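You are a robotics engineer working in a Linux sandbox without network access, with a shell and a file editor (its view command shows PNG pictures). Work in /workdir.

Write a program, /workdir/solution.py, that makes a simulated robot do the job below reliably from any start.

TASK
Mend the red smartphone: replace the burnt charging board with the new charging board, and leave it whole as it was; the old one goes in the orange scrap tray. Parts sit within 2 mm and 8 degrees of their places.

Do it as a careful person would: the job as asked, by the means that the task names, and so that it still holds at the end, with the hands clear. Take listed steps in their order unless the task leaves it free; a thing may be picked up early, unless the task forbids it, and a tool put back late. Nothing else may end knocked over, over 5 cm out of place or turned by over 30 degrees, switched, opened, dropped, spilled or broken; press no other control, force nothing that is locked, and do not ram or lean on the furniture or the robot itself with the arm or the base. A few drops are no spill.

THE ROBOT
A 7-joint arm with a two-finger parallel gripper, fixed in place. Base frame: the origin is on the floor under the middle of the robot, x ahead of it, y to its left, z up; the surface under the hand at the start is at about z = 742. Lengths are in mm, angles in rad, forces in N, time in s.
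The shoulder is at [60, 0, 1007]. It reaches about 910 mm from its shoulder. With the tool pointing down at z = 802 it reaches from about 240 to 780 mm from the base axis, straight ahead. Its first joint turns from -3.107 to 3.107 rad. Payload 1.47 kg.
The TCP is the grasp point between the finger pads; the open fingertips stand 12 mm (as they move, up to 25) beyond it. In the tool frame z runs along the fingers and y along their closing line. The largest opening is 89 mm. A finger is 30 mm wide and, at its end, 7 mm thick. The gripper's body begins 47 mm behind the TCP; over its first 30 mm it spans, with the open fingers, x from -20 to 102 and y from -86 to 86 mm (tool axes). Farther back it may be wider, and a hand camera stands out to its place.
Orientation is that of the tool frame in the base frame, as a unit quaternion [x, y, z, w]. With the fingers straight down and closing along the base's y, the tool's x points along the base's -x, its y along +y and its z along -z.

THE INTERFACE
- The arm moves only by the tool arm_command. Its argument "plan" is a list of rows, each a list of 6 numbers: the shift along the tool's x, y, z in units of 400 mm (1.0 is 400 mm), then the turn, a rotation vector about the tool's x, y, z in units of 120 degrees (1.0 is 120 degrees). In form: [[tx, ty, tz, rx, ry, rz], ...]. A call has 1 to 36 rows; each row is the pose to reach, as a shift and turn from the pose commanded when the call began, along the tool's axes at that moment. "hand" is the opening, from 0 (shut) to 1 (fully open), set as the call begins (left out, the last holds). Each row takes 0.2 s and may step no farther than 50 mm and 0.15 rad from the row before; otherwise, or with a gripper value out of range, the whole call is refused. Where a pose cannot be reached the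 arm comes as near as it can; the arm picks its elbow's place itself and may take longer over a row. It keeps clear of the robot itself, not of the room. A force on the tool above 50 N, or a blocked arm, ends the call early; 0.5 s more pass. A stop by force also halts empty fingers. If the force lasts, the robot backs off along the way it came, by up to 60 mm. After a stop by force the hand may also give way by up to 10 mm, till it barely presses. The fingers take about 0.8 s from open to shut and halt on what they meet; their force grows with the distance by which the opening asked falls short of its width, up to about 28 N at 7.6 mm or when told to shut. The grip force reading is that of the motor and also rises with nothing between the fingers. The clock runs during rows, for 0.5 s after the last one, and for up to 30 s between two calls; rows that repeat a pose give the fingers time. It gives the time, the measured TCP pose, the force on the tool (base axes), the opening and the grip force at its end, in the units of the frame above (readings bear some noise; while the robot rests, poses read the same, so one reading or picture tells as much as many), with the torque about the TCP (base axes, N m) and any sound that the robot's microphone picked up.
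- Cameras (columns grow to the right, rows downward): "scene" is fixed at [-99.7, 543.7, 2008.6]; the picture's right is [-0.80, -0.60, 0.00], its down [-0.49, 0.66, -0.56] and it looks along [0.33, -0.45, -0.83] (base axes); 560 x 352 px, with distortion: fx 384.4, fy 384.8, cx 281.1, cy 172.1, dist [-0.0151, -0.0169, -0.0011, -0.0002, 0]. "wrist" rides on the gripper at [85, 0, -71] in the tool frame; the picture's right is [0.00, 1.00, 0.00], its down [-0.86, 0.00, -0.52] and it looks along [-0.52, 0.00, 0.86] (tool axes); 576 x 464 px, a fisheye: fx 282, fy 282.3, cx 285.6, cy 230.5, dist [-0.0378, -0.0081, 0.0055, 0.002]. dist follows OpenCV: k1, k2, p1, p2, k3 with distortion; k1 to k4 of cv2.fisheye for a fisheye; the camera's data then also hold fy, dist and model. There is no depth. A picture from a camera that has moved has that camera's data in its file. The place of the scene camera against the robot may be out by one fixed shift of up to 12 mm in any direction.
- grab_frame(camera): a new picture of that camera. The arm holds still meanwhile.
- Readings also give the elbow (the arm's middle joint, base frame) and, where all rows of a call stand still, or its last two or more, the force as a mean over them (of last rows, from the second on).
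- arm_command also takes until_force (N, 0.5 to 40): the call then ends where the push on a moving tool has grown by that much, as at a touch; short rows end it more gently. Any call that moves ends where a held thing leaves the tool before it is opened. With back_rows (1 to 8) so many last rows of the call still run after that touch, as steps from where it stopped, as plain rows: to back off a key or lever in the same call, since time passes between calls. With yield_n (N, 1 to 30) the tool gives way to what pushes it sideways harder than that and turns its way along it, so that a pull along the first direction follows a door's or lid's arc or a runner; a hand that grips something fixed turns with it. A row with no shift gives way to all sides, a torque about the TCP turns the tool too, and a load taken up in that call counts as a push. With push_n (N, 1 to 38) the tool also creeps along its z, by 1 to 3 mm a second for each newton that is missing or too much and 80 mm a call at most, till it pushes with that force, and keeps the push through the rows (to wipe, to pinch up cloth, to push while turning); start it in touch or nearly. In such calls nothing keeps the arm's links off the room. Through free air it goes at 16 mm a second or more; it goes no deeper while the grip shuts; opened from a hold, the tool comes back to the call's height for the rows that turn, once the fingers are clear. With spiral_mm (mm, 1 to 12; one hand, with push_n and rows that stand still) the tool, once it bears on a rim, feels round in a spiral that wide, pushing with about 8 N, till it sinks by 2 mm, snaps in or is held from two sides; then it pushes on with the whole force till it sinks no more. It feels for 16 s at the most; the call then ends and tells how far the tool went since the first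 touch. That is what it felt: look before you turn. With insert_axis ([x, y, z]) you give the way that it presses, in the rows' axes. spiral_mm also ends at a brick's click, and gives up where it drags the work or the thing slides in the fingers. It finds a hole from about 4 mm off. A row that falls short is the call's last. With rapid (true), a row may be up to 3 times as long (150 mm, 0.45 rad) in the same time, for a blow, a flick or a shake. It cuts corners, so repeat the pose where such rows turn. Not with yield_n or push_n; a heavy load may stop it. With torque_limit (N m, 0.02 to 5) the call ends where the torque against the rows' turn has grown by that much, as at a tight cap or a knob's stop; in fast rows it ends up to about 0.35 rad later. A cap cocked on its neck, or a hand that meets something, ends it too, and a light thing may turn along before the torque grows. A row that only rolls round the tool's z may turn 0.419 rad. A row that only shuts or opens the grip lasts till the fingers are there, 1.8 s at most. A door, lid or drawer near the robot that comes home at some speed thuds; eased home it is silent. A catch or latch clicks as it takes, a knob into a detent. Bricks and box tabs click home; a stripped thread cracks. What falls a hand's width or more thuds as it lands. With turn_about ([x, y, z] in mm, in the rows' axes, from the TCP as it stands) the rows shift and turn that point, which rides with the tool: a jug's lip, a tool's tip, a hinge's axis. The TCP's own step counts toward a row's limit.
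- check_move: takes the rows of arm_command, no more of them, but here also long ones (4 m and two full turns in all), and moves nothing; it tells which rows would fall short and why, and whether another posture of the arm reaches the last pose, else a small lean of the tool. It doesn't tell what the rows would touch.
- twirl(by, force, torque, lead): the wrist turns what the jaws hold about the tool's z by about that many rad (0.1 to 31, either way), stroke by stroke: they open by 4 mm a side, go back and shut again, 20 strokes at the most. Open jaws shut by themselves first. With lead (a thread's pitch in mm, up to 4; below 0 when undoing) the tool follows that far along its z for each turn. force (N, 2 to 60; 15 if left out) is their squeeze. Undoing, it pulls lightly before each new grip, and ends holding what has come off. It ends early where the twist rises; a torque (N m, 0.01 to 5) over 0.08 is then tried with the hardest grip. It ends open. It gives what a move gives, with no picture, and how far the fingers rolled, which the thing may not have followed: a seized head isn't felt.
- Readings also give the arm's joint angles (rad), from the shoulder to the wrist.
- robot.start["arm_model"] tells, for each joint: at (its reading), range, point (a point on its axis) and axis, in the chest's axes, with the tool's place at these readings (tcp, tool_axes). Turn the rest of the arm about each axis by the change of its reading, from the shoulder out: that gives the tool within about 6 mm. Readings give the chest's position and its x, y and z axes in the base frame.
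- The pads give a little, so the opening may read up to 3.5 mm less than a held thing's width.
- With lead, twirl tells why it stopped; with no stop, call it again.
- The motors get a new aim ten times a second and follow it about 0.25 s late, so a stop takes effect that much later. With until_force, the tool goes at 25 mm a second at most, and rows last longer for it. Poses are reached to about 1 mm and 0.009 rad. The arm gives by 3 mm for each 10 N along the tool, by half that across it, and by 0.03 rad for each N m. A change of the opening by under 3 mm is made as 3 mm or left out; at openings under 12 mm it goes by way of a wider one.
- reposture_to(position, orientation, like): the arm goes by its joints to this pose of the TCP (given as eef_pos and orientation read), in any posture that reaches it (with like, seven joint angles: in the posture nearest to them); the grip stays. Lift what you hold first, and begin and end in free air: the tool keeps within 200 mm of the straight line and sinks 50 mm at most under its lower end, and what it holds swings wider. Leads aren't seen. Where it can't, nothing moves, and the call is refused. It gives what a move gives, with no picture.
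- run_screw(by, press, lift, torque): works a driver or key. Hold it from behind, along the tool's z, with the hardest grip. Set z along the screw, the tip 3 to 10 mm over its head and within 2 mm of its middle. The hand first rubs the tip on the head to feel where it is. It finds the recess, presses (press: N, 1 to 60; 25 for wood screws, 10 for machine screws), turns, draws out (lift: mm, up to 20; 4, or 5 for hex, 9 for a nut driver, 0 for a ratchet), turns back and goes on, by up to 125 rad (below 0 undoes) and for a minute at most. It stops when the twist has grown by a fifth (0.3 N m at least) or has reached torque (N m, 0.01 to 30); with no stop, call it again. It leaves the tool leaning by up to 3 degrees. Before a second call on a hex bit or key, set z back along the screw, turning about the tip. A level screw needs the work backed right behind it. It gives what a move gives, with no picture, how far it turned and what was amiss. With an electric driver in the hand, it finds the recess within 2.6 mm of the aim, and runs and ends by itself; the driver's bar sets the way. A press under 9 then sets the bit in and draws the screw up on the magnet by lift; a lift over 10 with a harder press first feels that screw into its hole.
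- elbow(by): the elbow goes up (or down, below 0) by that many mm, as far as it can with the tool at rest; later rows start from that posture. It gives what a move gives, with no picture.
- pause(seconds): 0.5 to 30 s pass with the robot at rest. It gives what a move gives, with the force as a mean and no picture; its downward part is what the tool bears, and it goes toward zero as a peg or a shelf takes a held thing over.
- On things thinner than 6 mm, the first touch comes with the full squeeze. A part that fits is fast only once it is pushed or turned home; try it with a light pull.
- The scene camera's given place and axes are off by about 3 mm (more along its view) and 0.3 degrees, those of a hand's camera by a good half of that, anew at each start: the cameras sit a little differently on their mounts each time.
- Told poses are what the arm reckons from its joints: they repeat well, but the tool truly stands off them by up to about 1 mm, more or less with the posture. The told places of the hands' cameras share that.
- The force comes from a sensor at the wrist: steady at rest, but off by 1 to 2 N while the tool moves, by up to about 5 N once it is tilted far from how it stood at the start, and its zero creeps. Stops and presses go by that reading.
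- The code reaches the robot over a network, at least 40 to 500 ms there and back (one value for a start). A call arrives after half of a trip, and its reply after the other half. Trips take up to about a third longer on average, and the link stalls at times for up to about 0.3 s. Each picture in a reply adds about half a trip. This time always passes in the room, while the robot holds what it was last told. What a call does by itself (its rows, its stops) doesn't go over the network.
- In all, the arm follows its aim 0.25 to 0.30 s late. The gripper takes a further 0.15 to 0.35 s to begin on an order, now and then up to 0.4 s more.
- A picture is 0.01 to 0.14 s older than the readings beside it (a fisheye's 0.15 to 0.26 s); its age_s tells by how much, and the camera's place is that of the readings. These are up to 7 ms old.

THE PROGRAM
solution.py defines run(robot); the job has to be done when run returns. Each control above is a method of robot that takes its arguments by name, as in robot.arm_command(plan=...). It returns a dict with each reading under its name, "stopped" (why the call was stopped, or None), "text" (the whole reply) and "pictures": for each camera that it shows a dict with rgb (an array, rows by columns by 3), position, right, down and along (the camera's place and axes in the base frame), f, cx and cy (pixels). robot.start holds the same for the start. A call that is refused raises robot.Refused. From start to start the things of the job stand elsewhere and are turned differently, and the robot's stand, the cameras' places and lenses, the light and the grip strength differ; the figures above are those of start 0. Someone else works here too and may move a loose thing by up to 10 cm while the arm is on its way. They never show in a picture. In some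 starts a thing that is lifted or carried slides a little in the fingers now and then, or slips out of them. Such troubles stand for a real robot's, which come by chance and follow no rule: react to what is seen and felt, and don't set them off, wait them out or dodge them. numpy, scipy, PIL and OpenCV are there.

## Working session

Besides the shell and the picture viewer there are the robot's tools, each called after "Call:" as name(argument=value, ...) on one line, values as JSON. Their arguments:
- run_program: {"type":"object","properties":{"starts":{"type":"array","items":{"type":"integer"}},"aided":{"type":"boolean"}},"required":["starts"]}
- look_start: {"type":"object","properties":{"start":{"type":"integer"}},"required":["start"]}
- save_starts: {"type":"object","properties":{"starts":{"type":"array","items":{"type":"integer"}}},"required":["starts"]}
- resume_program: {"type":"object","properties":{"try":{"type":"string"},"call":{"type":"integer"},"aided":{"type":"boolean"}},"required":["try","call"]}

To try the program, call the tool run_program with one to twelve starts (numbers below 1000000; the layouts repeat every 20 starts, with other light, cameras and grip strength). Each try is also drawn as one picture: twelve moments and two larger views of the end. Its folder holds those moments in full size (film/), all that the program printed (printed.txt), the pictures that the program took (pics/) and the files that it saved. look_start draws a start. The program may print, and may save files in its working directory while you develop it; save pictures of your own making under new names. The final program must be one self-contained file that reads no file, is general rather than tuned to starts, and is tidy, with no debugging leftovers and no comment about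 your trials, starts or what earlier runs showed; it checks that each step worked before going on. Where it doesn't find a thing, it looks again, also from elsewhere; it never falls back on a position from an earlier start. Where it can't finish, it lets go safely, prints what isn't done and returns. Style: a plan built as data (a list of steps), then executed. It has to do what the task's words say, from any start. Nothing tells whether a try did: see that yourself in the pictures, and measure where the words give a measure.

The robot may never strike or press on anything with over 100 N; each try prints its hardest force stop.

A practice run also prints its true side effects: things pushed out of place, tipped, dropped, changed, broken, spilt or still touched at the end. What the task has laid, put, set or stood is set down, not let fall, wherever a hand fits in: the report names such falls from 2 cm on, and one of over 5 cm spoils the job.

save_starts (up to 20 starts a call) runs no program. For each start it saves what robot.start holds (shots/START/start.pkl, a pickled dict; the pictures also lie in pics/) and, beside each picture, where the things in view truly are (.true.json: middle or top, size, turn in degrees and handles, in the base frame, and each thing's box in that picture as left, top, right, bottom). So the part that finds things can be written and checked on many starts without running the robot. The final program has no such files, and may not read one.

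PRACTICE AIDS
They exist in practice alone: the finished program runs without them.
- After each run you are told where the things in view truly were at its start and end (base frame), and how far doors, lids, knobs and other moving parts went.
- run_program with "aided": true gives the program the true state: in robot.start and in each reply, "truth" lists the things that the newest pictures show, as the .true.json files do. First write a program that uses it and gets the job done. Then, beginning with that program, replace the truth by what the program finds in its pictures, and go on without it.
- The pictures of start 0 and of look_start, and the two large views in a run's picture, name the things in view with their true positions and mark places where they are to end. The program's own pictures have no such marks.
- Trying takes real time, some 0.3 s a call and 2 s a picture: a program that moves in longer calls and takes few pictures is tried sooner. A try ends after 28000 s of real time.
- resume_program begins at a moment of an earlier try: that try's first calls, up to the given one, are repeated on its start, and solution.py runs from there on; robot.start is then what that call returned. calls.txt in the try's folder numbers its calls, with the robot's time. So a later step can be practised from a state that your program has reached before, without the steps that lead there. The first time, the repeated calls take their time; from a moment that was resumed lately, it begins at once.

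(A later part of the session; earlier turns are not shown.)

```bash
cd /workdir && cat src/c_see.py
```

```text
# ---------------------------------------------------------------- what things look like

GREEN, GREY, BLACK = (70, 125, 85), (135, 130, 122), (45, 44, 44)
WHITE, BEIGE, SLATE = (185, 180, 172), (165, 145, 115), (75, 78, 82)
RED, ORANGE, BLUE, PRINT = (135, 48, 56), (185, 105, 40), (45, 85, 140), (105, 102, 97)
FAR_ABOVE = np.array([0.01, 0.01, 1e4])


class Shape:
    """Coloured boxes (x from, to, y from, to, z from, to); the origin is in the middle of the underside."""

    def __init__(self, *boxes):
        spans = np.array([box[:6] for box in boxes], float)
        self.low, self.high = spans[:, 0::2], spans[:, 1::2]
        self.colours = np.array([box[6] for box in boxes], float)
        self.half = np.maximum(-self.low, self.high).max(axis=0)[:2]
        self.height = self.high[:, 2].max()
        self.corners = np.array(list(product((-1, 1), (-1, 1), (0, 1)))) * np.r_[self.half, self.height]
        self.middle = frame(*(self.low[0] + self.high[0])[:2] / 2, self.height / 2)  # of its first box, the body

    def padded(self, by):
        return Shape((*np.ravel([-self.half - by, self.half + by], "F"), -by, self.height + by, BLACK))

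    def cast(self, eye, points):
        """For the rays from the eye through the points: whether they hit, and the colour there."""
        with np.errstate(divide="ignore", invalid="ignore"):
            rate = 1.0 / (points - eye)[..., None, :]
            first, second = (self.low - eye) * rate, (self.high - eye) * rate
        enter, leave = np.minimum(first, second), np.maximum(first, second).min(axis=-1)
        depth = enter.max(axis=-1)
        on_top = enter[..., 2] == depth
        depth[(depth > leave) | (leave < 0)] = np.inf
        box = depth.argmin(axis=-1)
        shade = np.where(np.take_along_axis(on_top, box[..., None], -1), 1.0, 0.55)
        return np.isfinite(depth.min(axis=-1)), self.colours[box] * shade

    def paint(self, eye, points, ground):
        hit, colour = self.cast(eye, points)
        return np.where(hit[..., None], colour, ground)

    def outlines(self):
        """Points along the upper and lower rims of the boxes, and the rims' directions."""
        points, ways = [], []
        for low, high in zip(self.low, self.high):
            for along in (0, 1):
                length = high[along] - low[along]
                count = int(np.clip(length / 1.2, 2, 24))
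                for side in (low, high):
                    for z in [high[2]] + [low[2]] * bool(high[2] - low[2] > 0.5):
                        rim = np.tile([side[0], side[1], z], (count, 1))
                        rim[:, along] = low[along] + length * np.linspace(0.15, 0.85, count)
                        points.append(rim)
                        ways.append(np.tile(np.eye(3)[along], (count, 1)))
        return np.vstack(points), np.vstack(ways)


COVER_BOXES = [(-62.7, 62.7, -29.8, 29.8, 0.0, 7.6, RED),
               (43.8, 54.4, 11.0, 21.4, 7.9, 8.0, WHITE),
               (46.0, 52.3, 13.0, 19.4, 8.0, 8.05, BLACK)]
COVER = Shape(*COVER_BOXES)
BOTTOM_COVER = Shape((-12.3, 12.3, -27.5, 27.5, 3.5, 5.0, WHITE),
                     (-7.9, -0.2, -15.5, 0.1, 5.0, 5.05, PRINT),
                     (-4.2, 2.7, 15.0, 22.1, 5.0, 5.05, PRINT))
BATTERY = Shape((-24.3, 33.2, -25.0, 25.0, 0.0, 4.5, SLATE),
                (-33.6, -24.3, 6.3, 14.9, 4.4, 4.6, ORANGE),
                (-28.0, -25.7, -4.2, 6.3, 4.3, 4.5, WHITE),
                (-18.0, -9.5, 9.5, 18.5, 4.5, 4.55, GREY))
SPEAKER = Shape((-7.4, 7.4, -9.6, 9.6, 0.0, 3.5, BLACK),
                (-3.4, 5.3, -7.5, 7.5, 3.5, 3.6, WHITE),
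                (-7.0, -4.7, -6.9, 6.9, 3.5, 3.6, (190, 70, 65)))


def board_shape(laminate, end_block, socket):
    return Shape((-8.3, 8.3, -25.0, 25.0, 0.0, 1.7, laminate),
                 (-7.9, 7.7, -25.0, -18.5, 1.7, 5.0, end_block),
                 (-7.9, 7.7, 18.5, 25.0, 1.7, 5.0, BLACK),
                 (-7.8, -1.6, 6.3, 14.9, 1.7, 4.6, socket[0]),
                 (4.1, 8.3, 6.4, 15.0, 1.7, 3.4, socket[1]))


NEW_BOARD = board_shape((68, 108, 70), BEIGE, (WHITE, WHITE))
BURNT_BOARD = board_shape((45, 55, 42), (70, 48, 32), ((70, 48, 32), BLACK))
TRAY = Shape((-54.0, 54.0, -41.5, 41.5, 3.0, 19.0, ORANGE))
CLOSED_JIG = Shape((-82.0, 82.0, -41.0, 41.0, 0.0, 9.0, BLACK),
                   (-76.0, 76.0, -15.5, 15.5, 9.0, 22.5, BLUE),
                   *[(*box[:4], box[4] + 23.0, box[5] + 23.0, box[6]) for box in COVER_BOXES])


class View(Picture):
    """A picture in which the gripper's own pixels are known."""

    def __init__(self, data, tool, mount, opening):
        super().__init__(data, tool, mount)
        self.tips = tool @ frame(z=finger_reach(opening))
        self.hues = hues(self.rgb)
        inner = opening / 2 - 1.0
        boxes = [(-16, 16, inner, inner + 9, -60, 0, BLACK), (-18, 18, inner + 6, inner + 24, -60, -14, BLACK),
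                 (-22, 22, inner + 6, 100, -70, -40, BLACK)]
        self.fingers = Shape(*boxes, *[(x0, x1, -y1, -y0, z0, z1, c) for x0, x1, y0, y1, z0, z1, c in boxes])

    def eye(self, pose):
        return carry(inv(pose), self.pose[:3, 3])

    def shows(self, points):
        pixels = self.project(points)
        inside = norm(pixels - [self.data["cx"], self.data["cy"]], axis=-1) < 0.98 * self.data["f"]
        inside &= (pixels[..., 1] > 2) & (pixels[..., 1] < self.data["cy"] + 0.55 * self.data["f"])
        return inside & ~self.fingers.cast(self.eye(self.tips), carry(inv(self.tips), points))[0]


def hues(rgb):
    """Brightness and two hues; the hues weigh more, since shade and sheen leave them alone."""
    return np.float32(rgb) @ np.float32([[0.2, 1, 0], [0.2, -1, -1], [0.2, 0, 1]])


def tones(rgb):
    """The same on a scale on which exposure and colour cast are mere offsets."""
    return hues(np.log(np.float32(rgb) + 12))


def likeness(view, shape, pose, ground=GREEN):
    """How well the picture agrees with the shape as it would look there: 1 at best, 0 where it is mostly hidden."""
    cell = max(0.5, shape.half.max() / 50)
    local = grid(frame(z=shape.height), *(shape.half + 3), cell)
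    points = carry(pose, local)
    hit, colour = shape.cast(view.eye(pose), local)
    near = cv2.distanceTransform(np.uint8(~hit), cv2.DIST_L2, 3) * cell < 2.5
    shown = view.shows(points) & near
    if shown.sum() < 0.45 * near.sum():
        return 0.0
    expected = cv2.GaussianBlur(np.where(hit[..., None], colour, ground), (0, 0), 1)
    a, b = (tone - tone.mean(axis=0) for tone in (tones(expected)[shown], tones(view.sample(view.rgb, points))[shown]))
    return float(2 * (a * b).sum() / (a * a + b * b).sum())


def likeness_map(image, template):
    """The same measure for each place of a template in an image."""
    height, width = template.shape[:2]
    spread = (cv2.blur(image ** 2, (width, height)) - cv2.blur(image, (width, height)) ** 2).sum(axis=2)
    spread = spread[height // 2:-(height // 2), width // 2:-(width // 2)] + template.var(axis=(0, 1)).sum()
    return 2 * cv2.matchTemplate(image, template, cv2.TM_CCOEFF) / (width * height * spread)


def search(view, shape, around, radius, turn=180.0, ground=GREEN, margin=3.0):
    """The best few (likeness, pose) of a shape that lies flat within a radius and a turn of a pose."""
    cell = float(np.clip(shape.half.max() / 30, 0.6, 2.5))
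    local = grid(frame(z=shape.height), *(shape.half + margin), cell)
    template = tones(cv2.GaussianBlur(shape.paint(FAR_ABOVE, local, ground), (0, 0), 1))
    reach = radius + norm(shape.half + margin)
    points = grid(around @ frame(z=shape.height), reach, reach, cell)
    image = tones(view.sample(view.rgb, points))
    hidden = cv2.resize(np.float32(~view.shows(points[::3, ::3])), image.shape[1::-1])
    image = np.dstack([image, hidden])
    middle = np.array(image.shape[:2]) // 2
    found = []
    for yaw in np.arange(-turn, turn + 1e-6, 5.0):
        warp = cv2.getRotationMatrix2D(middle.tolist(), yaw, 1.0)
        turned = cv2.warpAffine(image, warp, image.shape[1::-1], borderMode=cv2.BORDER_REPLICATE)
        scores = likeness_map(np.ascontiguousarray(turned[..., :3]), template)
        rows, columns = np.ogrid[:scores.shape[0], :scores.shape[1]]
        x, y = (columns - scores.shape[1] // 2) * cell, (rows - scores.shape[0] // 2) * cell
        covered = cv2.blur(turned[..., 3], template.shape[1::-1])
        top, left = np.array(template.shape[:2]) // 2
        scores[(np.hypot(x, y) > radius) | (covered[top:-top, left:-left] > 0.3)] = 0
        row, column = np.unravel_index(scores.argmax(), scores.shape)
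        found.append((float(scores[row, column]), around @ frame(yaw=yaw) @ frame(x[0, column], y[row, 0])))
    best = []
    for score, pose in sorted(found, key=lambda item: -item[0]):
        if all(np.any(abs(offset(other, pose)) > [8, 8, 8, 1, 1, 0.6]) for _, other in best):
            best.append((score, pose))
    return best[:3]


def edge_scores(view, shape, pose, steps, width, ground):
    """How strongly the picture shows the shape's edges, for each of some small steps from a pose."""
    points, ways = shape.outlines()
    eye = view.eye(pose)
    across = np.cross(ways, points - eye)
    across /= norm(across, axis=1, keepdims=True)
    contrast = hues(shape.paint(eye, points + 0.2 * across, ground) - shape.paint(eye, points - 0.2 * across, ground))
    strength = norm(contrast, axis=1)
    use = (strength > 18) & view.shows(carry(pose, points + across)) & view.shows(carry(pose, points - across))
    if not use.any():
        return np.zeros(len(steps))
    points, across, contrast = points[use], across[use], contrast[use] / np.maximum(strength[use, None], 45)
    pixels = view.project(carry(pose, points))
    probe = view.project(carry(pose, points + width * across)) - pixels
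    probe *= np.maximum(1.0, 0.9 / norm(probe, axis=1, keepdims=True))
    slopes = np.array([view.project(carry(pose @ twist(1e-3 * axis), points)) - pixels for axis in np.eye(6)]) / 1e-3
    moved = pixels + np.tensordot(steps, slopes, 1)
    ahead, behind = (cv2.remap(view.hues, np.float32(moved + sign * probe), None, cv2.INTER_CUBIC) for sign in (1, -1))
    return np.einsum("spc,pc->s", ahead - behind, contrast)


def fit(views, shape, pose, shift=(2.5, 2.5, 0.0), turn=(0.0, 0.0, 4.0), ground=GREEN):
    """The pose near the given one at which the shape's edges lie best on the pictures' edges."""
    random = np.random.default_rng(0)
    spread = np.r_[shift, np.radians(turn)]
    for _ in range(11):
        steps = random.uniform(-1, 1, (400, 6)) * spread
        width = min(0.3 * spread[:3].max(), 1.5)
        scores = sum(edge_scores(view, shape, pose, steps, width, ground) for view in views)
        pose = pose @ twist(steps[np.argsort(scores)[-4:]].mean(axis=0))
        spread = spread * 0.65
    return pose


# ---------------------------------------------------------------- things that lie anyhow

HALF_TURNS = np.array([frame(), frame(yaw=180), frame(pitch=180), frame(roll=180)])
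LIES = np.array([frame(), frame(pitch=90), frame(roll=90)])  # on a face, or on either kind of edge
CUBE = np.array(list(product([-1, *np.linspace(-0.85, 0.85, 7), 1], repeat=3)))  # a lattice through a box


class Clues:
    """What speaks for a shape in a picture, whatever it lies on: edges along its body's, and its colours within."""

    def __init__(self, view, shape, place, reach):
        self.cell, self.eye = max(0.5, reach / 250), view.pose[:3, 3]
        self.points = grid(frame(*place[:3, 3]), reach, reach, self.cell)
        self.shown = cv2.resize(np.float32(view.shows(self.points[::3, ::3])), self.points.shape[:2])
        self.image = cv2.GaussianBlur(tones(view.sample(view.rgb, self.points)), (0, 0), 1)
        down, right = np.gradient(self.image, axis=(0, 1))
        strongest = cv2.dilate((right ** 2 + down ** 2).sum(axis=2), np.ones((5, 5))) + 0.03 ** 2
        # An edge is a complex number of twice its angle; faint ones count almost as much as strong ones.
        edges = ((down - 1j * right) ** 2).sum(axis=2) * self.shown / strongest
        self.edges = np.float32(np.dstack([edges.real, edges.imag]))

        size, outer = shape.high[0] - shape.low[0], abs(CUBE) == 1
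        body, normals = shape.low[0] + size * (CUBE + 1) / 2, CUBE * outer
        on_face, on_edge = outer.sum(axis=1) == 1, outer.sum(axis=1) == 2
        self.areas = normals[on_face] * size[2] / size / 49
        printed = shape.cast(FAR_ABOVE, body[on_face])[1]
        self.tones = tones(np.where(self.areas[:, 2:] > 0, printed, shape.colours[0]))
        self.body_tone = tones(shape.colours[0])
        self.skin, self.rims = (carry(inv(shape.middle), body[which]) for which in (on_face, on_edge))
        self.ways, self.sides = ~outer[on_edge] * size / 7, normals[on_edge]

    def _pixels(self, poses, points):
        rays, corner = carry(poses, points) - self.eye, self.points[0, 0] - self.eye
        return np.float32((rays[..., :2] * (corner[2] / rays[..., 2:]) - corner[:2]) / self.cell)

    def _match(self, pixels, expected):
        return np.exp((cv2.remap(self.image, pixels, None, cv2.INTER_LINEAR) - expected) ** 2 @ np.float32([-1.5, -8, -8]))

    def weigh(self, poses, blur):
        """The merit of each pose of the shape's middle: up to 1 for the outline and 0.6 for the colours."""
        sight = (inv(poses) @ np.r_[self.eye, 1])[:, :3]
        sight /= norm(sight, axis=1, keepdims=True)
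        skin, rims, onward, outside = (self._pixels(poses, points) for points in (
            self.skin, self.rims, self.rims + self.ways, self.rims + (2 + blur) * self.sides))
        ways = (onward - rims) @ np.complex64([1, 1j]) + 1e-6
        in_outline = abs(sight @ self.sides.T) < abs(sight) @ abs(self.sides.T) - 1e-9
        edges = cv2.GaussianBlur(self.edges, (0, 0), blur / self.cell) * float(np.hypot(1, blur / self.cell))
        edges = cv2.remap(edges, rims, None, cv2.INTER_LINEAR) @ np.complex64([1, 1j])
        outline = np.clip((edges * ways.conj() / ways).real, 0, 1) - 0.4 * self._match(outside, self.body_tone)
        outline = np.average(outline, axis=1, weights=abs(ways) * in_outline)
        facing = np.maximum(sight @ self.areas.T, 0) * cv2.remap(self.shown, skin, None, cv2.INTER_LINEAR) + 1e-9
        colours, size = np.average(self._match(skin, self.tones), axis=1, weights=facing), facing.sum(axis=1)
        return outline * np.minimum(1.4 * colours, 1) * np.minimum(0.3 + 1.4 * size, 1) + (colours - 0.4) * size


def novelty(change, poses, blur):
    """How much more the clues from after a change speak for each pose than those from before."""
    before, after = change
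    return after.weigh(poses, blur) - np.maximum(before.weigh(poses, max(blur, 2.5)), 0)


def breed(judge, poses, shape, free, rounds, size):
    """Keeps the best of many poses and varies them in the free directions, less and less; gives the best of all."""
    random = np.random.default_rng(0)
    half = np.r_[shape.half, shape.height / 2]
    scale = free / np.r_[1, 1, 1, np.maximum(np.sqrt(half @ half - half ** 2), 8) / 1.3]
    for step in np.geomspace(3.5, 0.25, rounds) * np.sqrt(half.max() / 25):
        best = poses[np.argsort(-judge(poses, max(0.8 * step, 0.5)))[:int(size * max(0.07 * step, 0.025))]]
        poses = np.resize(best, (size, 4, 4)) @ twist(step * scale * random.normal(size=(size, 6))
                                                      * (random.random((size, 6)) < 0.6))
        poses[::6] = poses[::6] @ random.choice(HALF_TURNS, len(poses[::6]))
        poses = np.vstack([poses, best])
    return best[0]


def scatter(places, lie, tilt):
    """Poses at the places, turned at random and tilted by about that many rad from a way of lying."""
    random = np.random.default_rng(0)
    tilts = random.normal(size=places.shape) * [tilt, tilt, 0]
    return twist(np.c_[places, tilts]) @ twist(random.random((len(places), 1)) * [0, 0, 0, 0, 0, 2 * np.pi]) @ lie


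def turned_up(pictures, shape, place, height_at):
    """Some (novelty, pose) at which the later of two pictures of the mat seems to show a shape anew."""
    random = np.random.default_rng(0)
    before, after = change = [Clues(view, shape, place, 260) for view in pictures]
    difference = norm(after.image - before.image, axis=2) * after.shown
    points = after.points[difference > 0.06 + 2 * np.median(difference)]
    if len(points) < 20:
        return []
    points = random.choice(points, 10000)
    rays = points - after.eye
    points += rays * ((height_at(points) - points[:, 2]) / rays[:, 2])[:, None]
    poses = scatter(points, random.choice(LIES, len(points), p=[0.7, 0.15, 0.15]), 0.1)
    judge = partial(novelty, change)
    merits, found = judge(poses, 0.6 * np.sqrt(shape.half.max())), []
    while len(found) < 8 and len(poses):
        near = norm(poses[:, :2, 3] - poses[merits.argmax(), :2, 3], axis=1) < shape.half.max() + 5
        found.append(breed(judge, poses[near][np.argsort(-merits[near])[:100]], shape, [1, 1, 0, 1, 1, 1], 8, 150))
        poses, merits = poses[~near], merits[~near]
    return list(zip(judge(np.array(found), 1.0), found))


def locate(views, pictures, shape, place, floor, ground):
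    """Finds a shape near a place, be it flat on a floor, leaning, overturned or on edge.

    Gives its pose, its merit and likeness in the close views, and its novelty in two pictures from before and after.
    """
    random = np.random.default_rng(0)
    *close, before, after = [Clues(view, shape, place, 1.5 * norm(shape.half) + 30) for view in (*views, *pictures)]
    half, spread = np.r_[shape.half, shape.height / 2], 3 + 0.3 * shape.half.max()

    def judge(poses, blur):
        seen = np.mean([clues.weigh(poses, blur) for clues in close], axis=0)
        sunk = np.maximum(floor - 1 - poses[:, 2, 3] + abs(poses[:, 2, :3]) @ half, 0)
        astray = np.maximum(norm(poses[:, :2, 3] - place[:2, 3], axis=1) / (1.8 * spread) - 1, 0)
        return seen + 0.4 * np.clip(novelty((before, after), poses, blur), -0.5, 0.5) - 0.05 * sunk - 0.3 * astray

    found = []
    for lie, loose in zip([frame(), *LIES], (0, 1, 1, 1)):
        poses = scatter(random.normal(place[:3, 3], spread, (2000, 3)), lie, 0.25 * loose)
        poses[:, 2, 3] = floor + abs(poses[:, 2, :3]) @ half + 30 * loose * random.random(len(poses)) ** 3
        found.append(breed(judge, poses, shape, [1, 1, loose, loose, loose, 1], 16, 500))
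    merits = judge(np.array(found), 0.5)
    middle = found[np.argmax(merits + [0.05 + 2 / half.max(), 0, 0, 0])]  # things mostly lie flat
    poses = middle @ HALF_TURNS @ inv(shape.middle)
    looks = [np.mean([likeness(view, shape, pose, ground) for view in views]) for pose in poses]
    return poses[np.argmax(looks)], merits.max(), max(looks), novelty((before, after), middle[None], 1.0)[0]
```

```bash
cd /workdir && cat src/a_arm.py src/b_cam.py
```

```text
"""Replace the burnt charging board of the red smartphone in the repair jig.

Lengths are in mm, forces in N and angles in degrees unless they are called rad.
Poses are 4 x 4 matrices in the base frame.
"""
from dataclasses import dataclass
from functools import partial
from itertools import product

import cv2
import numpy as np
from numpy.linalg import inv, norm
from scipy.optimize import least_squares
from scipy.spatial.transform import Rotation


class Trouble(Exception):
    """A step did not work."""


class Lost(Trouble):
    """A thing can't be found."""


class Dropped(Trouble):
    """The part is no longer between the fingers."""


# ---------------------------------------------------------------- geometry

DOWN = np.diag([-1.0, 1.0, -1.0, 1.0])  # fingers down, closing along y


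def frame(x=0.0, y=0.0, z=0.0, yaw=0.0, pitch=0.0, roll=0.0):
    pose = np.eye(4)
    pose[:3, :3] = Rotation.from_euler("ZYX", [yaw, pitch, roll], degrees=True).as_matrix()
    pose[:3, 3] = x, y, z
    return pose


def twist(vector):
    """The pose of a shift followed by a rotation vector in rad; several rows give several poses."""
    pose = np.tile(np.eye(4), (*vector.shape[:-1], 1, 1))
    pose[..., :3, 3], pose[..., :3, :3] = vector[..., :3], Rotation.from_rotvec(vector[..., 3:]).as_matrix()
    return pose


def offset(start, end):
    """The shift and rotation vector that lead from one pose to another, in the first one's axes."""
    step = inv(start) @ end
    return np.r_[step[:3, 3], Rotation.from_matrix(step[:3, :3]).as_rotvec()]


def carry(pose, points):
    """Points of a frame in the axes that its pose is given in; several poses give several sets."""
    shift = pose[:3, 3] if pose.ndim == 2 else pose[:, None, :3, 3]
    return np.asarray(points, float) @ pose[..., :3, :3].swapaxes(-1, -2) + shift


def raised(pose, by):
    return frame(z=by) @ pose


def at_height(pose, z):
    return raised(pose, z - pose[2, 3])


def heading(pose):
    return np.degrees(np.arctan2(-pose[0, 1], pose[1, 1]))


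def wrap(angle):
    return (angle + 180.0) % 360.0 - 180.0


def level(pose, z=None):
    return frame(pose[0, 3], pose[1, 3], pose[2, 3] if z is None else z, heading(pose))


def lean(pose):
    return np.degrees(np.arccos(np.clip(pose[2, 2], -1.0, 1.0)))


def inside(points, pose, half):
    """Which points lie over a rectangle of that half size round a pose."""
    return np.all(abs(carry(inv(level(pose)), points)[..., :2]) < half, axis=-1)


def within(pose, other, half):
    return bool(inside(pose[:3, 3], other, half))


# ---------------------------------------------------------------- the arm

FULL_OPENING = 89.0
POSTURE = [0.7, 0.0, 0.0, 1.9, 0.0, 1.25, -2.4]  # elbow up, far from the joints' limits
SHOULDER = np.array([60.0, 0.0, 1007.0])


def finger_reach(opening):
    """How far the fingertips stand beyond the TCP."""
    return float(np.interp(opening, [0, 15, 25, 40, 52, 62, 75, 89],
                           [24.0, 25.1, 25.2, 24.1, 22.5, 20.6, 17.2, 12.2]))


def bearing(pose):
    x, y, _ = pose[:3, 3] - SHOULDER
    return np.degrees(np.arctan2(y, x))


def wrist_turn(pose):
    """The last joint's angle in the working posture, with the sign of the heading."""
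    return wrap(heading(pose) - bearing(pose) + 180.0)


def overreach(pose):
    """By how much a pose with the fingers about down lies beyond the stretched arm."""
    x, y, z = carry(pose, (0, 0, -270)) - SHOULDER
    return np.hypot(x, y) - 76 - np.sqrt(636 ** 2 - z ** 2)


def reachable(pose):
    return overreach(pose) < 0 and abs(wrist_turn(pose)) < 169


def inward(pose, by):
    way = np.radians(bearing(pose))
    return frame(-by * np.cos(way), -by * np.sin(way)) @ pose


def drawn_in(pose):
    """The pose, brought toward the robot as far as its reach asks."""
    return inward(pose, max(0.0, overreach(pose) + 8))


def pressing(pose, depth):
    """The aim that presses straight down at a pose, given that the arm yields outward as well as upward."""
    return inward(raised(pose, -depth), 0.28 * depth)


def told_pose(reply):
    pose = frame(*reply["eef_pos"])
    pose[:3, :3] = Rotation.from_quat(reply["orientation"]).as_matrix()
    return pose


class Arm:
    """Moves to absolute poses, keeping track of the commanded pose that rows are relative to."""

    def __init__(self, robot):
        self.robot = robot
        self.sounds = ""
        self.load = None  # the width of what the fingers hold
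        self._read(robot.start)
        self.aim = self.pose

    def _read(self, reply):
        self.pose = told_pose(reply)
        self.force = np.array(reply.get("mean force", reply["ft_force"]), float)
        self.width = reply["width"]
        self.stopped = reply["stopped"] or ""
        self.touched = "as was asked" in self.stopped
        self.sounds += " ".join(line for line in reply["text"].split("\n") if "heard" in line)

    def _call(self, control, **arguments):
        try:
            self._read(control(**arguments))
        except self.robot.Refused as refusal:
            raise Trouble(f"a move was refused: {refusal}")

    @property
    def latched(self):
        """Whether the last that was heard of a catch is that it took."""
        return self.sounds.rfind("snap") > self.sounds.rfind("pop")

    @property
    def lowest(self):
        """The height of the fingertips' lowest corner."""
        return carry(self.pose, [(x, 0, finger_reach(self.width)) for x in (-15, 15)])[:, 2].min()

    def _path(self, goals, step):
        """Poses no farther apart than a row allows; the heading keeps within the wrist's range."""
        path, here = [], self.aim
        for goal in goals:
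            turn = wrist_turn(goal) + bearing(goal) - wrist_turn(here) - bearing(here)
            lean = offset(frame(yaw=turn) @ here, goal)[3:]
            shift = goal[:3, 3] - here[:3, 3]
            count = int(max(norm(shift) / step, (abs(np.radians(turn)) + norm(lean)) / 0.14)) + 1
            for share in np.arange(1, count + 1) / count:
                pose = frame(yaw=share * turn) @ here @ twist(np.r_[0, 0, 0, share * lean])
                pose[:3, 3] = here[:3, 3] + share * shift
                path.append(pose)
            here = goal
        return path

    def _send(self, path, **options):
        start = self.aim
        scale = [400.0] * 3 + [np.radians(120.0)] * 3
        self._call(self.robot.arm_command, plan=[(offset(start, pose) / scale).tolist() for pose in path], **options)
        self.aim = self.pose if self.stopped else path[-1]
        if self.touched:
            way = offset(start, path[-1])
            self.aim = start @ twist(way * (offset(start, self.pose)[:3] @ way[:3]) / (way[:3] @ way[:3]))
        if self.load is not None and ("left the tool" in self.stopped or self.width < self.load - 2.5):
            self.load = None
            raise Dropped("it slipped out of the fingers")
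        if self.stopped and not self.touched and "left the tool" not in self.stopped:
            raise Trouble("the arm was stopped by something in its way")

    def drive(self, *goals, step=1.5, rest=0, **options):
        """Takes the aim through the poses in straight lines; the tool may bear on something meanwhile."""
        path = self._path(goals, step)
        path += path[-1:] * rest
        while path:
            turned = [abs(wrist_turn(pose) - wrist_turn(self.aim)) for pose in path[:36]]
            count = int(np.sum(np.maximum.accumulate(turned) < 120))
            self._send(path[:count], **options)
            if self.touched:
                return
            path = self._path(goals[-1:], step) if self.stopped else path[count:]

    def move(self, *goals, step=40.0, rest=0, opening=None):
        """Goes through the poses in free air, and sets the reckoned aim right by where the tool arrives."""
        options = {} if opening is None else {"hand": min(opening / FULL_OPENING, 1.0)}
        for _ in range(2):
            self.drive(*goals, step=step, rest=rest, **options)
            error = offset(self.aim, self.pose)
            if norm(error[:3]) < 3.0 + norm(self.force) and norm(error[3:]) < 0.05:
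                if norm(self.force) < 2.5:
                    self.aim = self.aim @ twist(error * (0.25 if norm(error[:3]) < 1.3 else 1.0))
                return
            if norm(self.force) > 8:
                raise Trouble("something is in the hand's way")
            self.aim, goals = self.pose, goals[-1:]
        raise Trouble("a pose is out of reach")

    def settle(self, goal, sideways=0.5, upright=0.3):
        """Goes to a pose, and hops up and back until it has landed close to it."""
        self.move(goal, step=4)
        for _ in range(5):
            miss = self.pose[:3, 3] - goal[:3, 3]
            if norm(miss[:2]) < sideways and abs(miss[2]) < upright:
                return
            self.move(raised(goal, 2.0), goal)

    def touch(self, depth):
        """Sinks by that much at most, until it bears lightly on something; tells whether it does."""
        idle, lowest = self.force[2], self.aim[2, 3] - depth
        for _ in range(12):
            if self.aim[2, 3] < lowest + 0.5:
                break
            self.drive(at_height(self.aim, lowest), until_force=2.5)
            if self.touched:
                self.drive(pressing(self.aim, 1.6), rest=2)
                if self.force[2] - idle > 1.3 or self.pose[2, 3] - self.aim[2, 3] > 1.1:
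                    return True
        return False

    def lower(self, depth):
        """Sinks briskly by that much, unless it bumps into something."""
        if depth > 0:
            self.drive(raised(self.aim, -depth), step=4, until_force=5)

    def slide(self, goal):
        """Goes across to a pose, bearing lightly all the way on what is under it."""
        self.drive(goal, step=max(2.0, norm(offset(self.aim, goal)[:3]) / 30), rest=2, push_n=3)
        self.aim = self.pose

    def ease(self):
        """Stays where it is and all but stops pushing."""
        self.drive(raised(self.pose, -0.4), step=3, rest=1)

    def jaws(self, opening):
        self.load = None
        self._send([self.aim] * 6, hand=float(np.clip(opening / FULL_OPENING, 0.0, 1.0)))

    def reposture(self, goal):
        turn = Rotation.from_matrix(goal[:3, :3]).as_quat()
        self._call(self.robot.reposture_to, position=goal[:3, 3].tolist(), orientation=turn.tolist(), like=POSTURE)
        self.aim = self.pose


# ---------------------------------------------------------------- pictures

def camera_mount(start):
    """The pose of the hand's camera in the tool frame, as it is told."""
    data = start["pictures"]["wrist"]
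    camera = frame(*data["position"])
    camera[:3, :3] = Rotation.from_matrix(np.column_stack([data["right"], data["down"], data["along"]])).as_matrix()
    return inv(told_pose(start)) @ camera


class Picture:
    """A fisheye picture of the hand's camera, taken at a pose of the tool."""

    def __init__(self, data, tool, mount):
        self.data, self.tool, self.mount = data, tool, mount
        self.rgb = np.asarray(data["rgb"], np.float32)

    @property
    def pose(self):
        return self.tool @ self.mount

    def project(self, points):
        pose = self.pose
        local = (np.asarray(points, float) - pose[:3, 3]) @ pose[:3, :3]
        radius = np.maximum(norm(local[..., :2], axis=-1), 1e-9)
        angle = np.arctan2(radius, local[..., 2])
        bent = angle * np.polyval(np.r_[self.data["dist"][3::-1], 1.0], angle ** 2)
        flat = local[..., :2] * (bent / radius)[..., None]
        return flat * [self.data["f"], self.data["fy"]] + [self.data["cx"], self.data["cy"]]

    def sample(self, image, points):
        pixels = self.project(points).astype(np.float32)
        return cv2.remap(image, pixels[..., 0], pixels[..., 1], cv2.INTER_LINEAR)


def grid(pose, half_x, half_y, cell):
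    """Points on a frame's xy plane: columns run along its x, rows along its y."""
    xs, ys = (np.arange(-round(half / cell), round(half / cell) + 1) * cell for half in (half_x, half_y))
    x, y = np.meshgrid(xs, ys)
    return carry(pose, np.dstack([x, y, np.zeros_like(x)]))


# The jig's frame: on the mat, under the middle of the phone, x toward the phone's top.
SCREWS = [((x, y, 10.0), 3.9) for x in (-73.9, 73.9) for y in (-33.05, 33.05)]
SCREWS += [((x, 0.0, 23.4), 2.6) for x in (-69.4, 69.4)]


def find_screw(picture, place, radius):
    """The pixel of a bright screw head near that place, or None."""
    cell = 0.2
    points = grid(frame(*place), 11, 11, cell)
    bright = cv2.GaussianBlur(picture.sample(picture.rgb, points).min(axis=2), (0, 0), 1)
    high, low = bright[30:-30, 30:-30].max(), np.percentile(bright, 40)
    if high < 1.5 * low + 15:
        return None
    count, labels, stats, _ = cv2.connectedComponentsWithStats(np.uint8(bright > (high + low) / 2))
    for label in range(1, count):
        sides = stats[label, 2:4] * cell
        middle = points[labels == label].mean(axis=0)
        is_round = np.all(abs(sides - 2 * radius) < 1.2) and stats[label, 4] * cell ** 2 > 0.62 * sides.prod()
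        if is_round and norm(middle - place) < 6:
            return picture.project(middle)
    return None


def calibrate(pictures, jig):
    """The camera's mount and the jig's pose that fit the screws seen in several pictures."""
    told = pictures[0].mount

    def apply(values):
        for picture in pictures:
            picture.mount = told @ twist(values[:6])
        return jig @ frame(values[6], values[7], 0.0, values[8])

    def residuals(values, sights):
        pose = apply(values)
        misses = [picture.project(carry(pose, screw)) - pixel for picture, screw, pixel in sights]
        return np.concatenate(misses + [values[:3] * 0.15, values[3:6] * 80.0])

    values = np.zeros(9)
    for _ in range(3):
        pose = apply(values)
        sights = [(picture, screw, find_screw(picture, carry(pose, screw), radius))
                  for picture in pictures for screw, radius in SCREWS]
        sights = [sight for sight in sights if sight[2] is not None]
        if len(sights) < 4:
            break
        values = least_squares(residuals, values, args=(sights,), loss="soft_l1", f_scale=0.4,
                               x_scale=[1, 1, 1, 0.01, 0.01, 0.01, 1, 1, 1]).x
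    if len(sights) < 2 * len(pictures) or np.median(abs(residuals(values, sights))) > 0.7:
        raise Trouble("the jig's screws are not where they should be")
    return told @ twist(values[:6]), apply(values)
```

```bash
cd /workdir && cat dev/hook.py dev/rep.sh dev/ev.sh dev/drop.py dev/assist.py dev/ed.py; ls runs | tail -8; nproc
```

```text
# ---- development hooks
import pickle, sys, time, os
np.set_printoptions(precision=2,suppress=True,linewidth=200)
LOG=open('log.txt','w'); CL=open('moves.txt','w'); _print=print
def log(*a): print(*a,file=LOG,flush=True)
def off(a,b):
    o=offset(a,b); return np.r_[o[:3],np.degrees(o[3:])]
TN={'battery':'used battery','speaker':'ringer speaker','burnt board':'burnt charging board','new board':'new charging board'}
G=dict(n=0,T={},bench=None,calls=0,t=0)
class Spy:
    def __init__(s,r): s.r=r; s.start=r.start; s.Refused=r.Refused
    def __getattr__(s,k):
        f=getattr(s.r,k)
        def g(**kw):
            o=f(**kw); G['calls']+=1; G['t']=o.get('t',G['t'])
            for t in o.get('truth',[]) or []: G['T'][t['name']]=t
            G['truth']=o.get('truth')
            if k!='grab_frame':
                b=G['bench']; fr=sys._getframe(1); nm=[]
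                while fr:
                    if fr.f_code.co_name not in('w','_call','_send','move','drive','run','<module>'): nm.append(fr.f_code.co_name)
                    fr=fr.f_back
                pp=told_pose(o); q=pp[:3,3]-(b.jig[:3,3] if b and b.jig is not None else 0)
                _print(G['calls'],o['t'],'/'.join(nm[:2]),len(kw.get('plan',[])),q.round(1),round(heading(pp)),'F',o.get('mean force',o['ft_force']),'w',o['width'],(o['stopped'] or '')[:200],file=CL,flush=True)
            h=[l for l in o['text'].split('\n') if 'heard' in l]
            if k=='arm_command' and (h or (o['stopped'] and ('until_force' not in kw or 'left' in o['stopped']))): log('    ! call',G['calls'],h,o['stopped'],'w',o['width'],o['ft_force'])
            return o
        return g
def rel(p):
    b=G['bench']; 
    if p is None or b.jig is None: return None
    return np.r_[(inv(b.jig)@p)[:3,3],wrap(heading(p)-heading(b.jig)),lean(p)]
def truth(part):
    t=G['T'].get(TN.get(part.name,part.name)); b=G['bench']
    return '' if not t else f"truth {np.array(t['centre'])-b.jig[:3,3].round()} {wrap(t['yaw']+90)} {t['tilt']}"
_look=Bench.look
def look(self,pose=None):
    G['bench']=self; v=_look(self,pose); G['n']+=1
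    fr=sys._getframe(1); names=[]
    while fr and len(names)<4:
        if fr.f_code.co_name not in('w','look_at','attempts','guesses','<genexpr>','<listcomp>'): names.append(fr.f_code.co_name)
        fr=fr.f_back
    tag=f"{G['n']:03d}_{names[0]}_{G.get('part','')}".replace(' ','')
    pickle.dump(dict(pic=v.data,tool=v.tool,w=self.arm.width,truth=G['truth'],mount=self.mount,jig=self.jig,tray=self.tray,call=G['calls'],free=None if self.free is None else np.packbits(self.free),bare=None if self.bare is None else np.packbits(self.bare),P={k:(p.pose,p.held,p.seated,p.square) for k,p in self.parts.items()}),open(tag+'.pkl','wb'))
    return v
Bench.look=look
def trace(owner,name,after=None,before=None):
    f=getattr(owner,name) if not isinstance(owner,dict) else owner[name]
    def w(*a,**k):
        if before: before(*a,**k)
        r=f(*a,**k)
        if after: after(r,*a,**k)
        return r
    w.__name__=name
    if isinstance(owner,dict): owner[name]=w
    else: setattr(owner,name,w)
g_=globals()
def _mp(b,p,d): G['part']=p.name; log(f"== {p.name} {d.__name__} call {G['calls']} t {G['t']} pic {G['n']}")
trace(g_,'move_part',before=_mp)
trace(Bench,'find_jig',lambda r,b:log('jig',b.jig[:3,3],round(heading(b.jig),2),'mount',off(camera_mount(b.robot.start),b.mount)))
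trace(Bench,'find_tray',lambda r,b:log('  tray',rel(b.tray),G['T'].get('orange scrap tray',{}).get('top',0)-b.jig[:3,3].round()))
trace(Bench,'confirm',lambda r,b,p:log('  confirm',G['n'],rel(r),None if r is None else off(p.pose,r)[[0,1,5]],truth(p)))
trace(Bench,'examine',lambda r,b,p,pose,c:log('  examine',G['n'],int(100*r[0]),G.pop('m',''),rel(pose)[:3],'->',rel(r[1]@p.shape.middle),truth(p)))
trace(g_,'locate',lambda r,*a:G.update(m=[int(100*x) for x in r[1:]]))
trace(g_,'draw_clear',lambda r,b,p:log('  dragged',rel(p.pose)[:2]))
trace(g_,'feel_down',lambda r,b,p,t,o,d:log('  felt',int(o),rel(t@DOWN)[[0,1,3,4]],int(r),int(10*(b.arm.pose[2,3]-t[2,3]))))
trace(g_,'stand_on_edge',lambda r,b,p:log('  stood')); trace(g_,'tip_over',lambda r,b,p:log('  tipped'))
trace(g_,'shut_on',lambda r,b,p,pose,*a:log('  shut',r,'w',b.arm.width,'off',off(tool_for(pose,p.grip,p.span),b.arm.pose),'F',b.arm.force,'z',round(pose[2,3]-b.mat,2)))
trace(g_,'slide_in_hand',lambda r,b,p,*a:log('  hold',G['n'],round(r,2),truth(p),rel(b.arm.pose@p.held)))
trace(g_,'set_down',lambda r,b,p,pose,l:log('  down',r,rel(pose)))
def _fi(arm,tool,*a): G['tool']=tool; G['idle']=arm.force
def _fo(r,arm,*a): G['tool']=None; log('  ->',arm.latched)
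trace(g_,'feel_in',lambda r,*a:log('  sunk',r),_fi); trace(g_,'push_home',_fo); trace(g_,'press_on',lambda r,b,p:log('  pressed',b.arm.latched),before=lambda b,p:G.update(tool=b.jig@p.seat@frame(z=p.shape.height+24)@DOWN)); trace(g_,'lay_aside',before=lambda *a:G.update(tool=None)); trace(g_,'recover',before=lambda *a:G.update(tool=None)); trace(g_,'let_go',before=lambda *a:G.update(tool=None))
def _mv(r,arm,*a,**k):
    if G.get('tool') is not None: log('     ',arm.pose[:3,3]-G['tool'][:3,3],arm.force-G['idle'])
trace(Arm,'drive',_mv)
_run=run
def run(robot):
    try: _run(Spy(robot))
    finally: log('end calls',G['calls'],'t',G['t'],'cpu',round(time.process_time()))
def print(*a,**k):
    _print(*a,**k)
    if 'file' not in k: log('PRINT',*a)
#!/bin/sh
# compact report of a run
for d in runs/$1_*; do echo "## $d $(tail -1 $d/log.txt)"; awk '/^jig/{print;next} /==/{printf "\n%s %s: ",$2,$3} /shut False/{printf "MISS(w%s) ",$4} /  hold/{printf "H%s ",$3;n=0;f=1;next} /^      \[/{gsub(/\[ +/,"[");if(f){printf "%s %s %s ",$1,$2,$3;f=0};n++;last=$NF;if(last=="]")last=$(NF-1);if(last+0>mx)mx=last+0} /sunk/{printf "sunk=%s/%d ",substr($2,1,1),n} /->  *(True|False)$/{printf "lat=%s F%d ",substr($2,1,1),mx;mx=0} /pressed/{printf "PRESSED=%s ",$2} /PRINT/{printf "<%s> ",substr($0,11,48)} /examine/{printf "ex "}' $d/log.txt | grep -v ': $' | grep -v '^$'; echo; done
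#!/bin/sh
# events of a run: drops and what followed
for d in runs/$1*; do echo "## $d $(tail -1 $d/log.txt)"; grep -E '^==|DROP|PRINT|WRONG|examine|dragged|stood|tipped|felt|shut False|50 N|blocked|left the' $d/log.txt | grep -v 'forced drop' | sed -E 's/ +/ /g; s/\[ /[/g; s/([0-9])\.[0-9]*([] ])/\1\2/g; s/\.0$//; s/ call [0-9]+ t .*//; s/PRINT The [a-z ]*: /> /; s/stopped in row.*(50 N|blocked|left the).*/\1/; s/ examine ([0-9]+) ([0-9]+) (\[[^]]*\]) ?\[[^]]*\] ->/ ex\1 \2 \3/; s/the fingers had no room round it/noroom/; s/it lay the wrong way up/wrongway/; s/it has to be taken anew/anew/; s/ \]/]/g; s/,//g; s/truth/T/; s/ felt ([0-9]+) \[[^]]*\] [01] / f\1:/; s/DROP at .*/DROP/; s/PRINT The phone.*/OK/' | awk '/^==/{h=$0;next} /^ f[0-9]/{if(h)next} {if(h){printf "\n%s",h;h=""} if($0~/^ ex/)printf "\n"; printf "%s",$0}' | cut -c1-190; echo; done


# ---- practice only: lets parts fall on purpose
import random
_send0=Arm._send
D=dict(left=None,rng=None,todo={})
def _arm_drop(b,p,d):
    if D['rng'] is None: D['rng']=random.Random(int(abs(b.robot.start['pictures']['wrist']['rgb'].astype(int).sum()))+SEED)
    r=D['rng']; D['left']=r.uniform(15,190) if r.random()<RATE.get(p.name,0) else None
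trace(g_,'move_part',before=_arm_drop)
def _send(self,path,**o):
    b=G['bench']
    if D['left'] is not None and self.load is not None and b.in_hand is not None:
        here=self.aim
        for k,pose in enumerate(path):
            d=norm(pose[:3,3]-here[:3,3])
            if d>D['left']:
                D['left']=None
                if k: _send0(self,path[:k],**o)
                if self.touched: return
                self.load=None; log('  DROP at',rel(self.pose@b.in_hand.held))
                rest=path[k:k+2]; _send0(self,rest+rest[-1:]*2,hand=(self.width+D['rng'].uniform(2,5))/89)
                raise Dropped('forced drop')
            D['left']-=d; here=pose
    _send0(self,path,**o)
Arm._send=_send


# ---- practice only: notes where the search went wrong, and goes on with the truth
def seek_assisted(self,part):
    n=G['n']+1
    if part.pose is None: return _seek0(self,part)
    ov=self.overviews; self.overviews=lambda:iter([self.look_over()])
    try: pose=_seek0(self,part)
    except Lost: pose=None
    finally: del self.overviews
    t=G['T'][TN.get(part.name,part.name)]; c=np.array(t['centre'],float); c[2]+=self.mat-742
    log('  CASE',n,part.name,truth(part))
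    if pose is None or norm(carry(pose,(0,0,part.shape.height/2))-c)>5 or abs(lean(pose)-t['tilt'])>25:
        log('  WRONG',rel(pose)); v=self.look_over()
        if pose is None or norm(carry(pose,(0,0,part.shape.height/2))-c)>8: pose=self.examine(part,frame(*c),(part.before,v))[1]
    return pose
_seek0=Bench.seek; Bench.seek=seek_assisted
def sub(f,a,b):
    s=open(f).read(); assert s.count(a)==1,(f,a,s.count(a)); open(f,'w').write(s.replace(a,b))
def between(f,a,b,new):
    s=open(f).read(); i=s.index(a); j=s.index(b,i); open(f,'w').write(s[:i]+new+s[j:])
A,B,C,D,E='src/a_arm.py','src/b_cam.py','src/c_see.py','src/d_bench.py','src/e_job.py'
033_start124
033_start127
033_start137
033_start138
034_start120
034_start123
034_start137
034_start138
2
```

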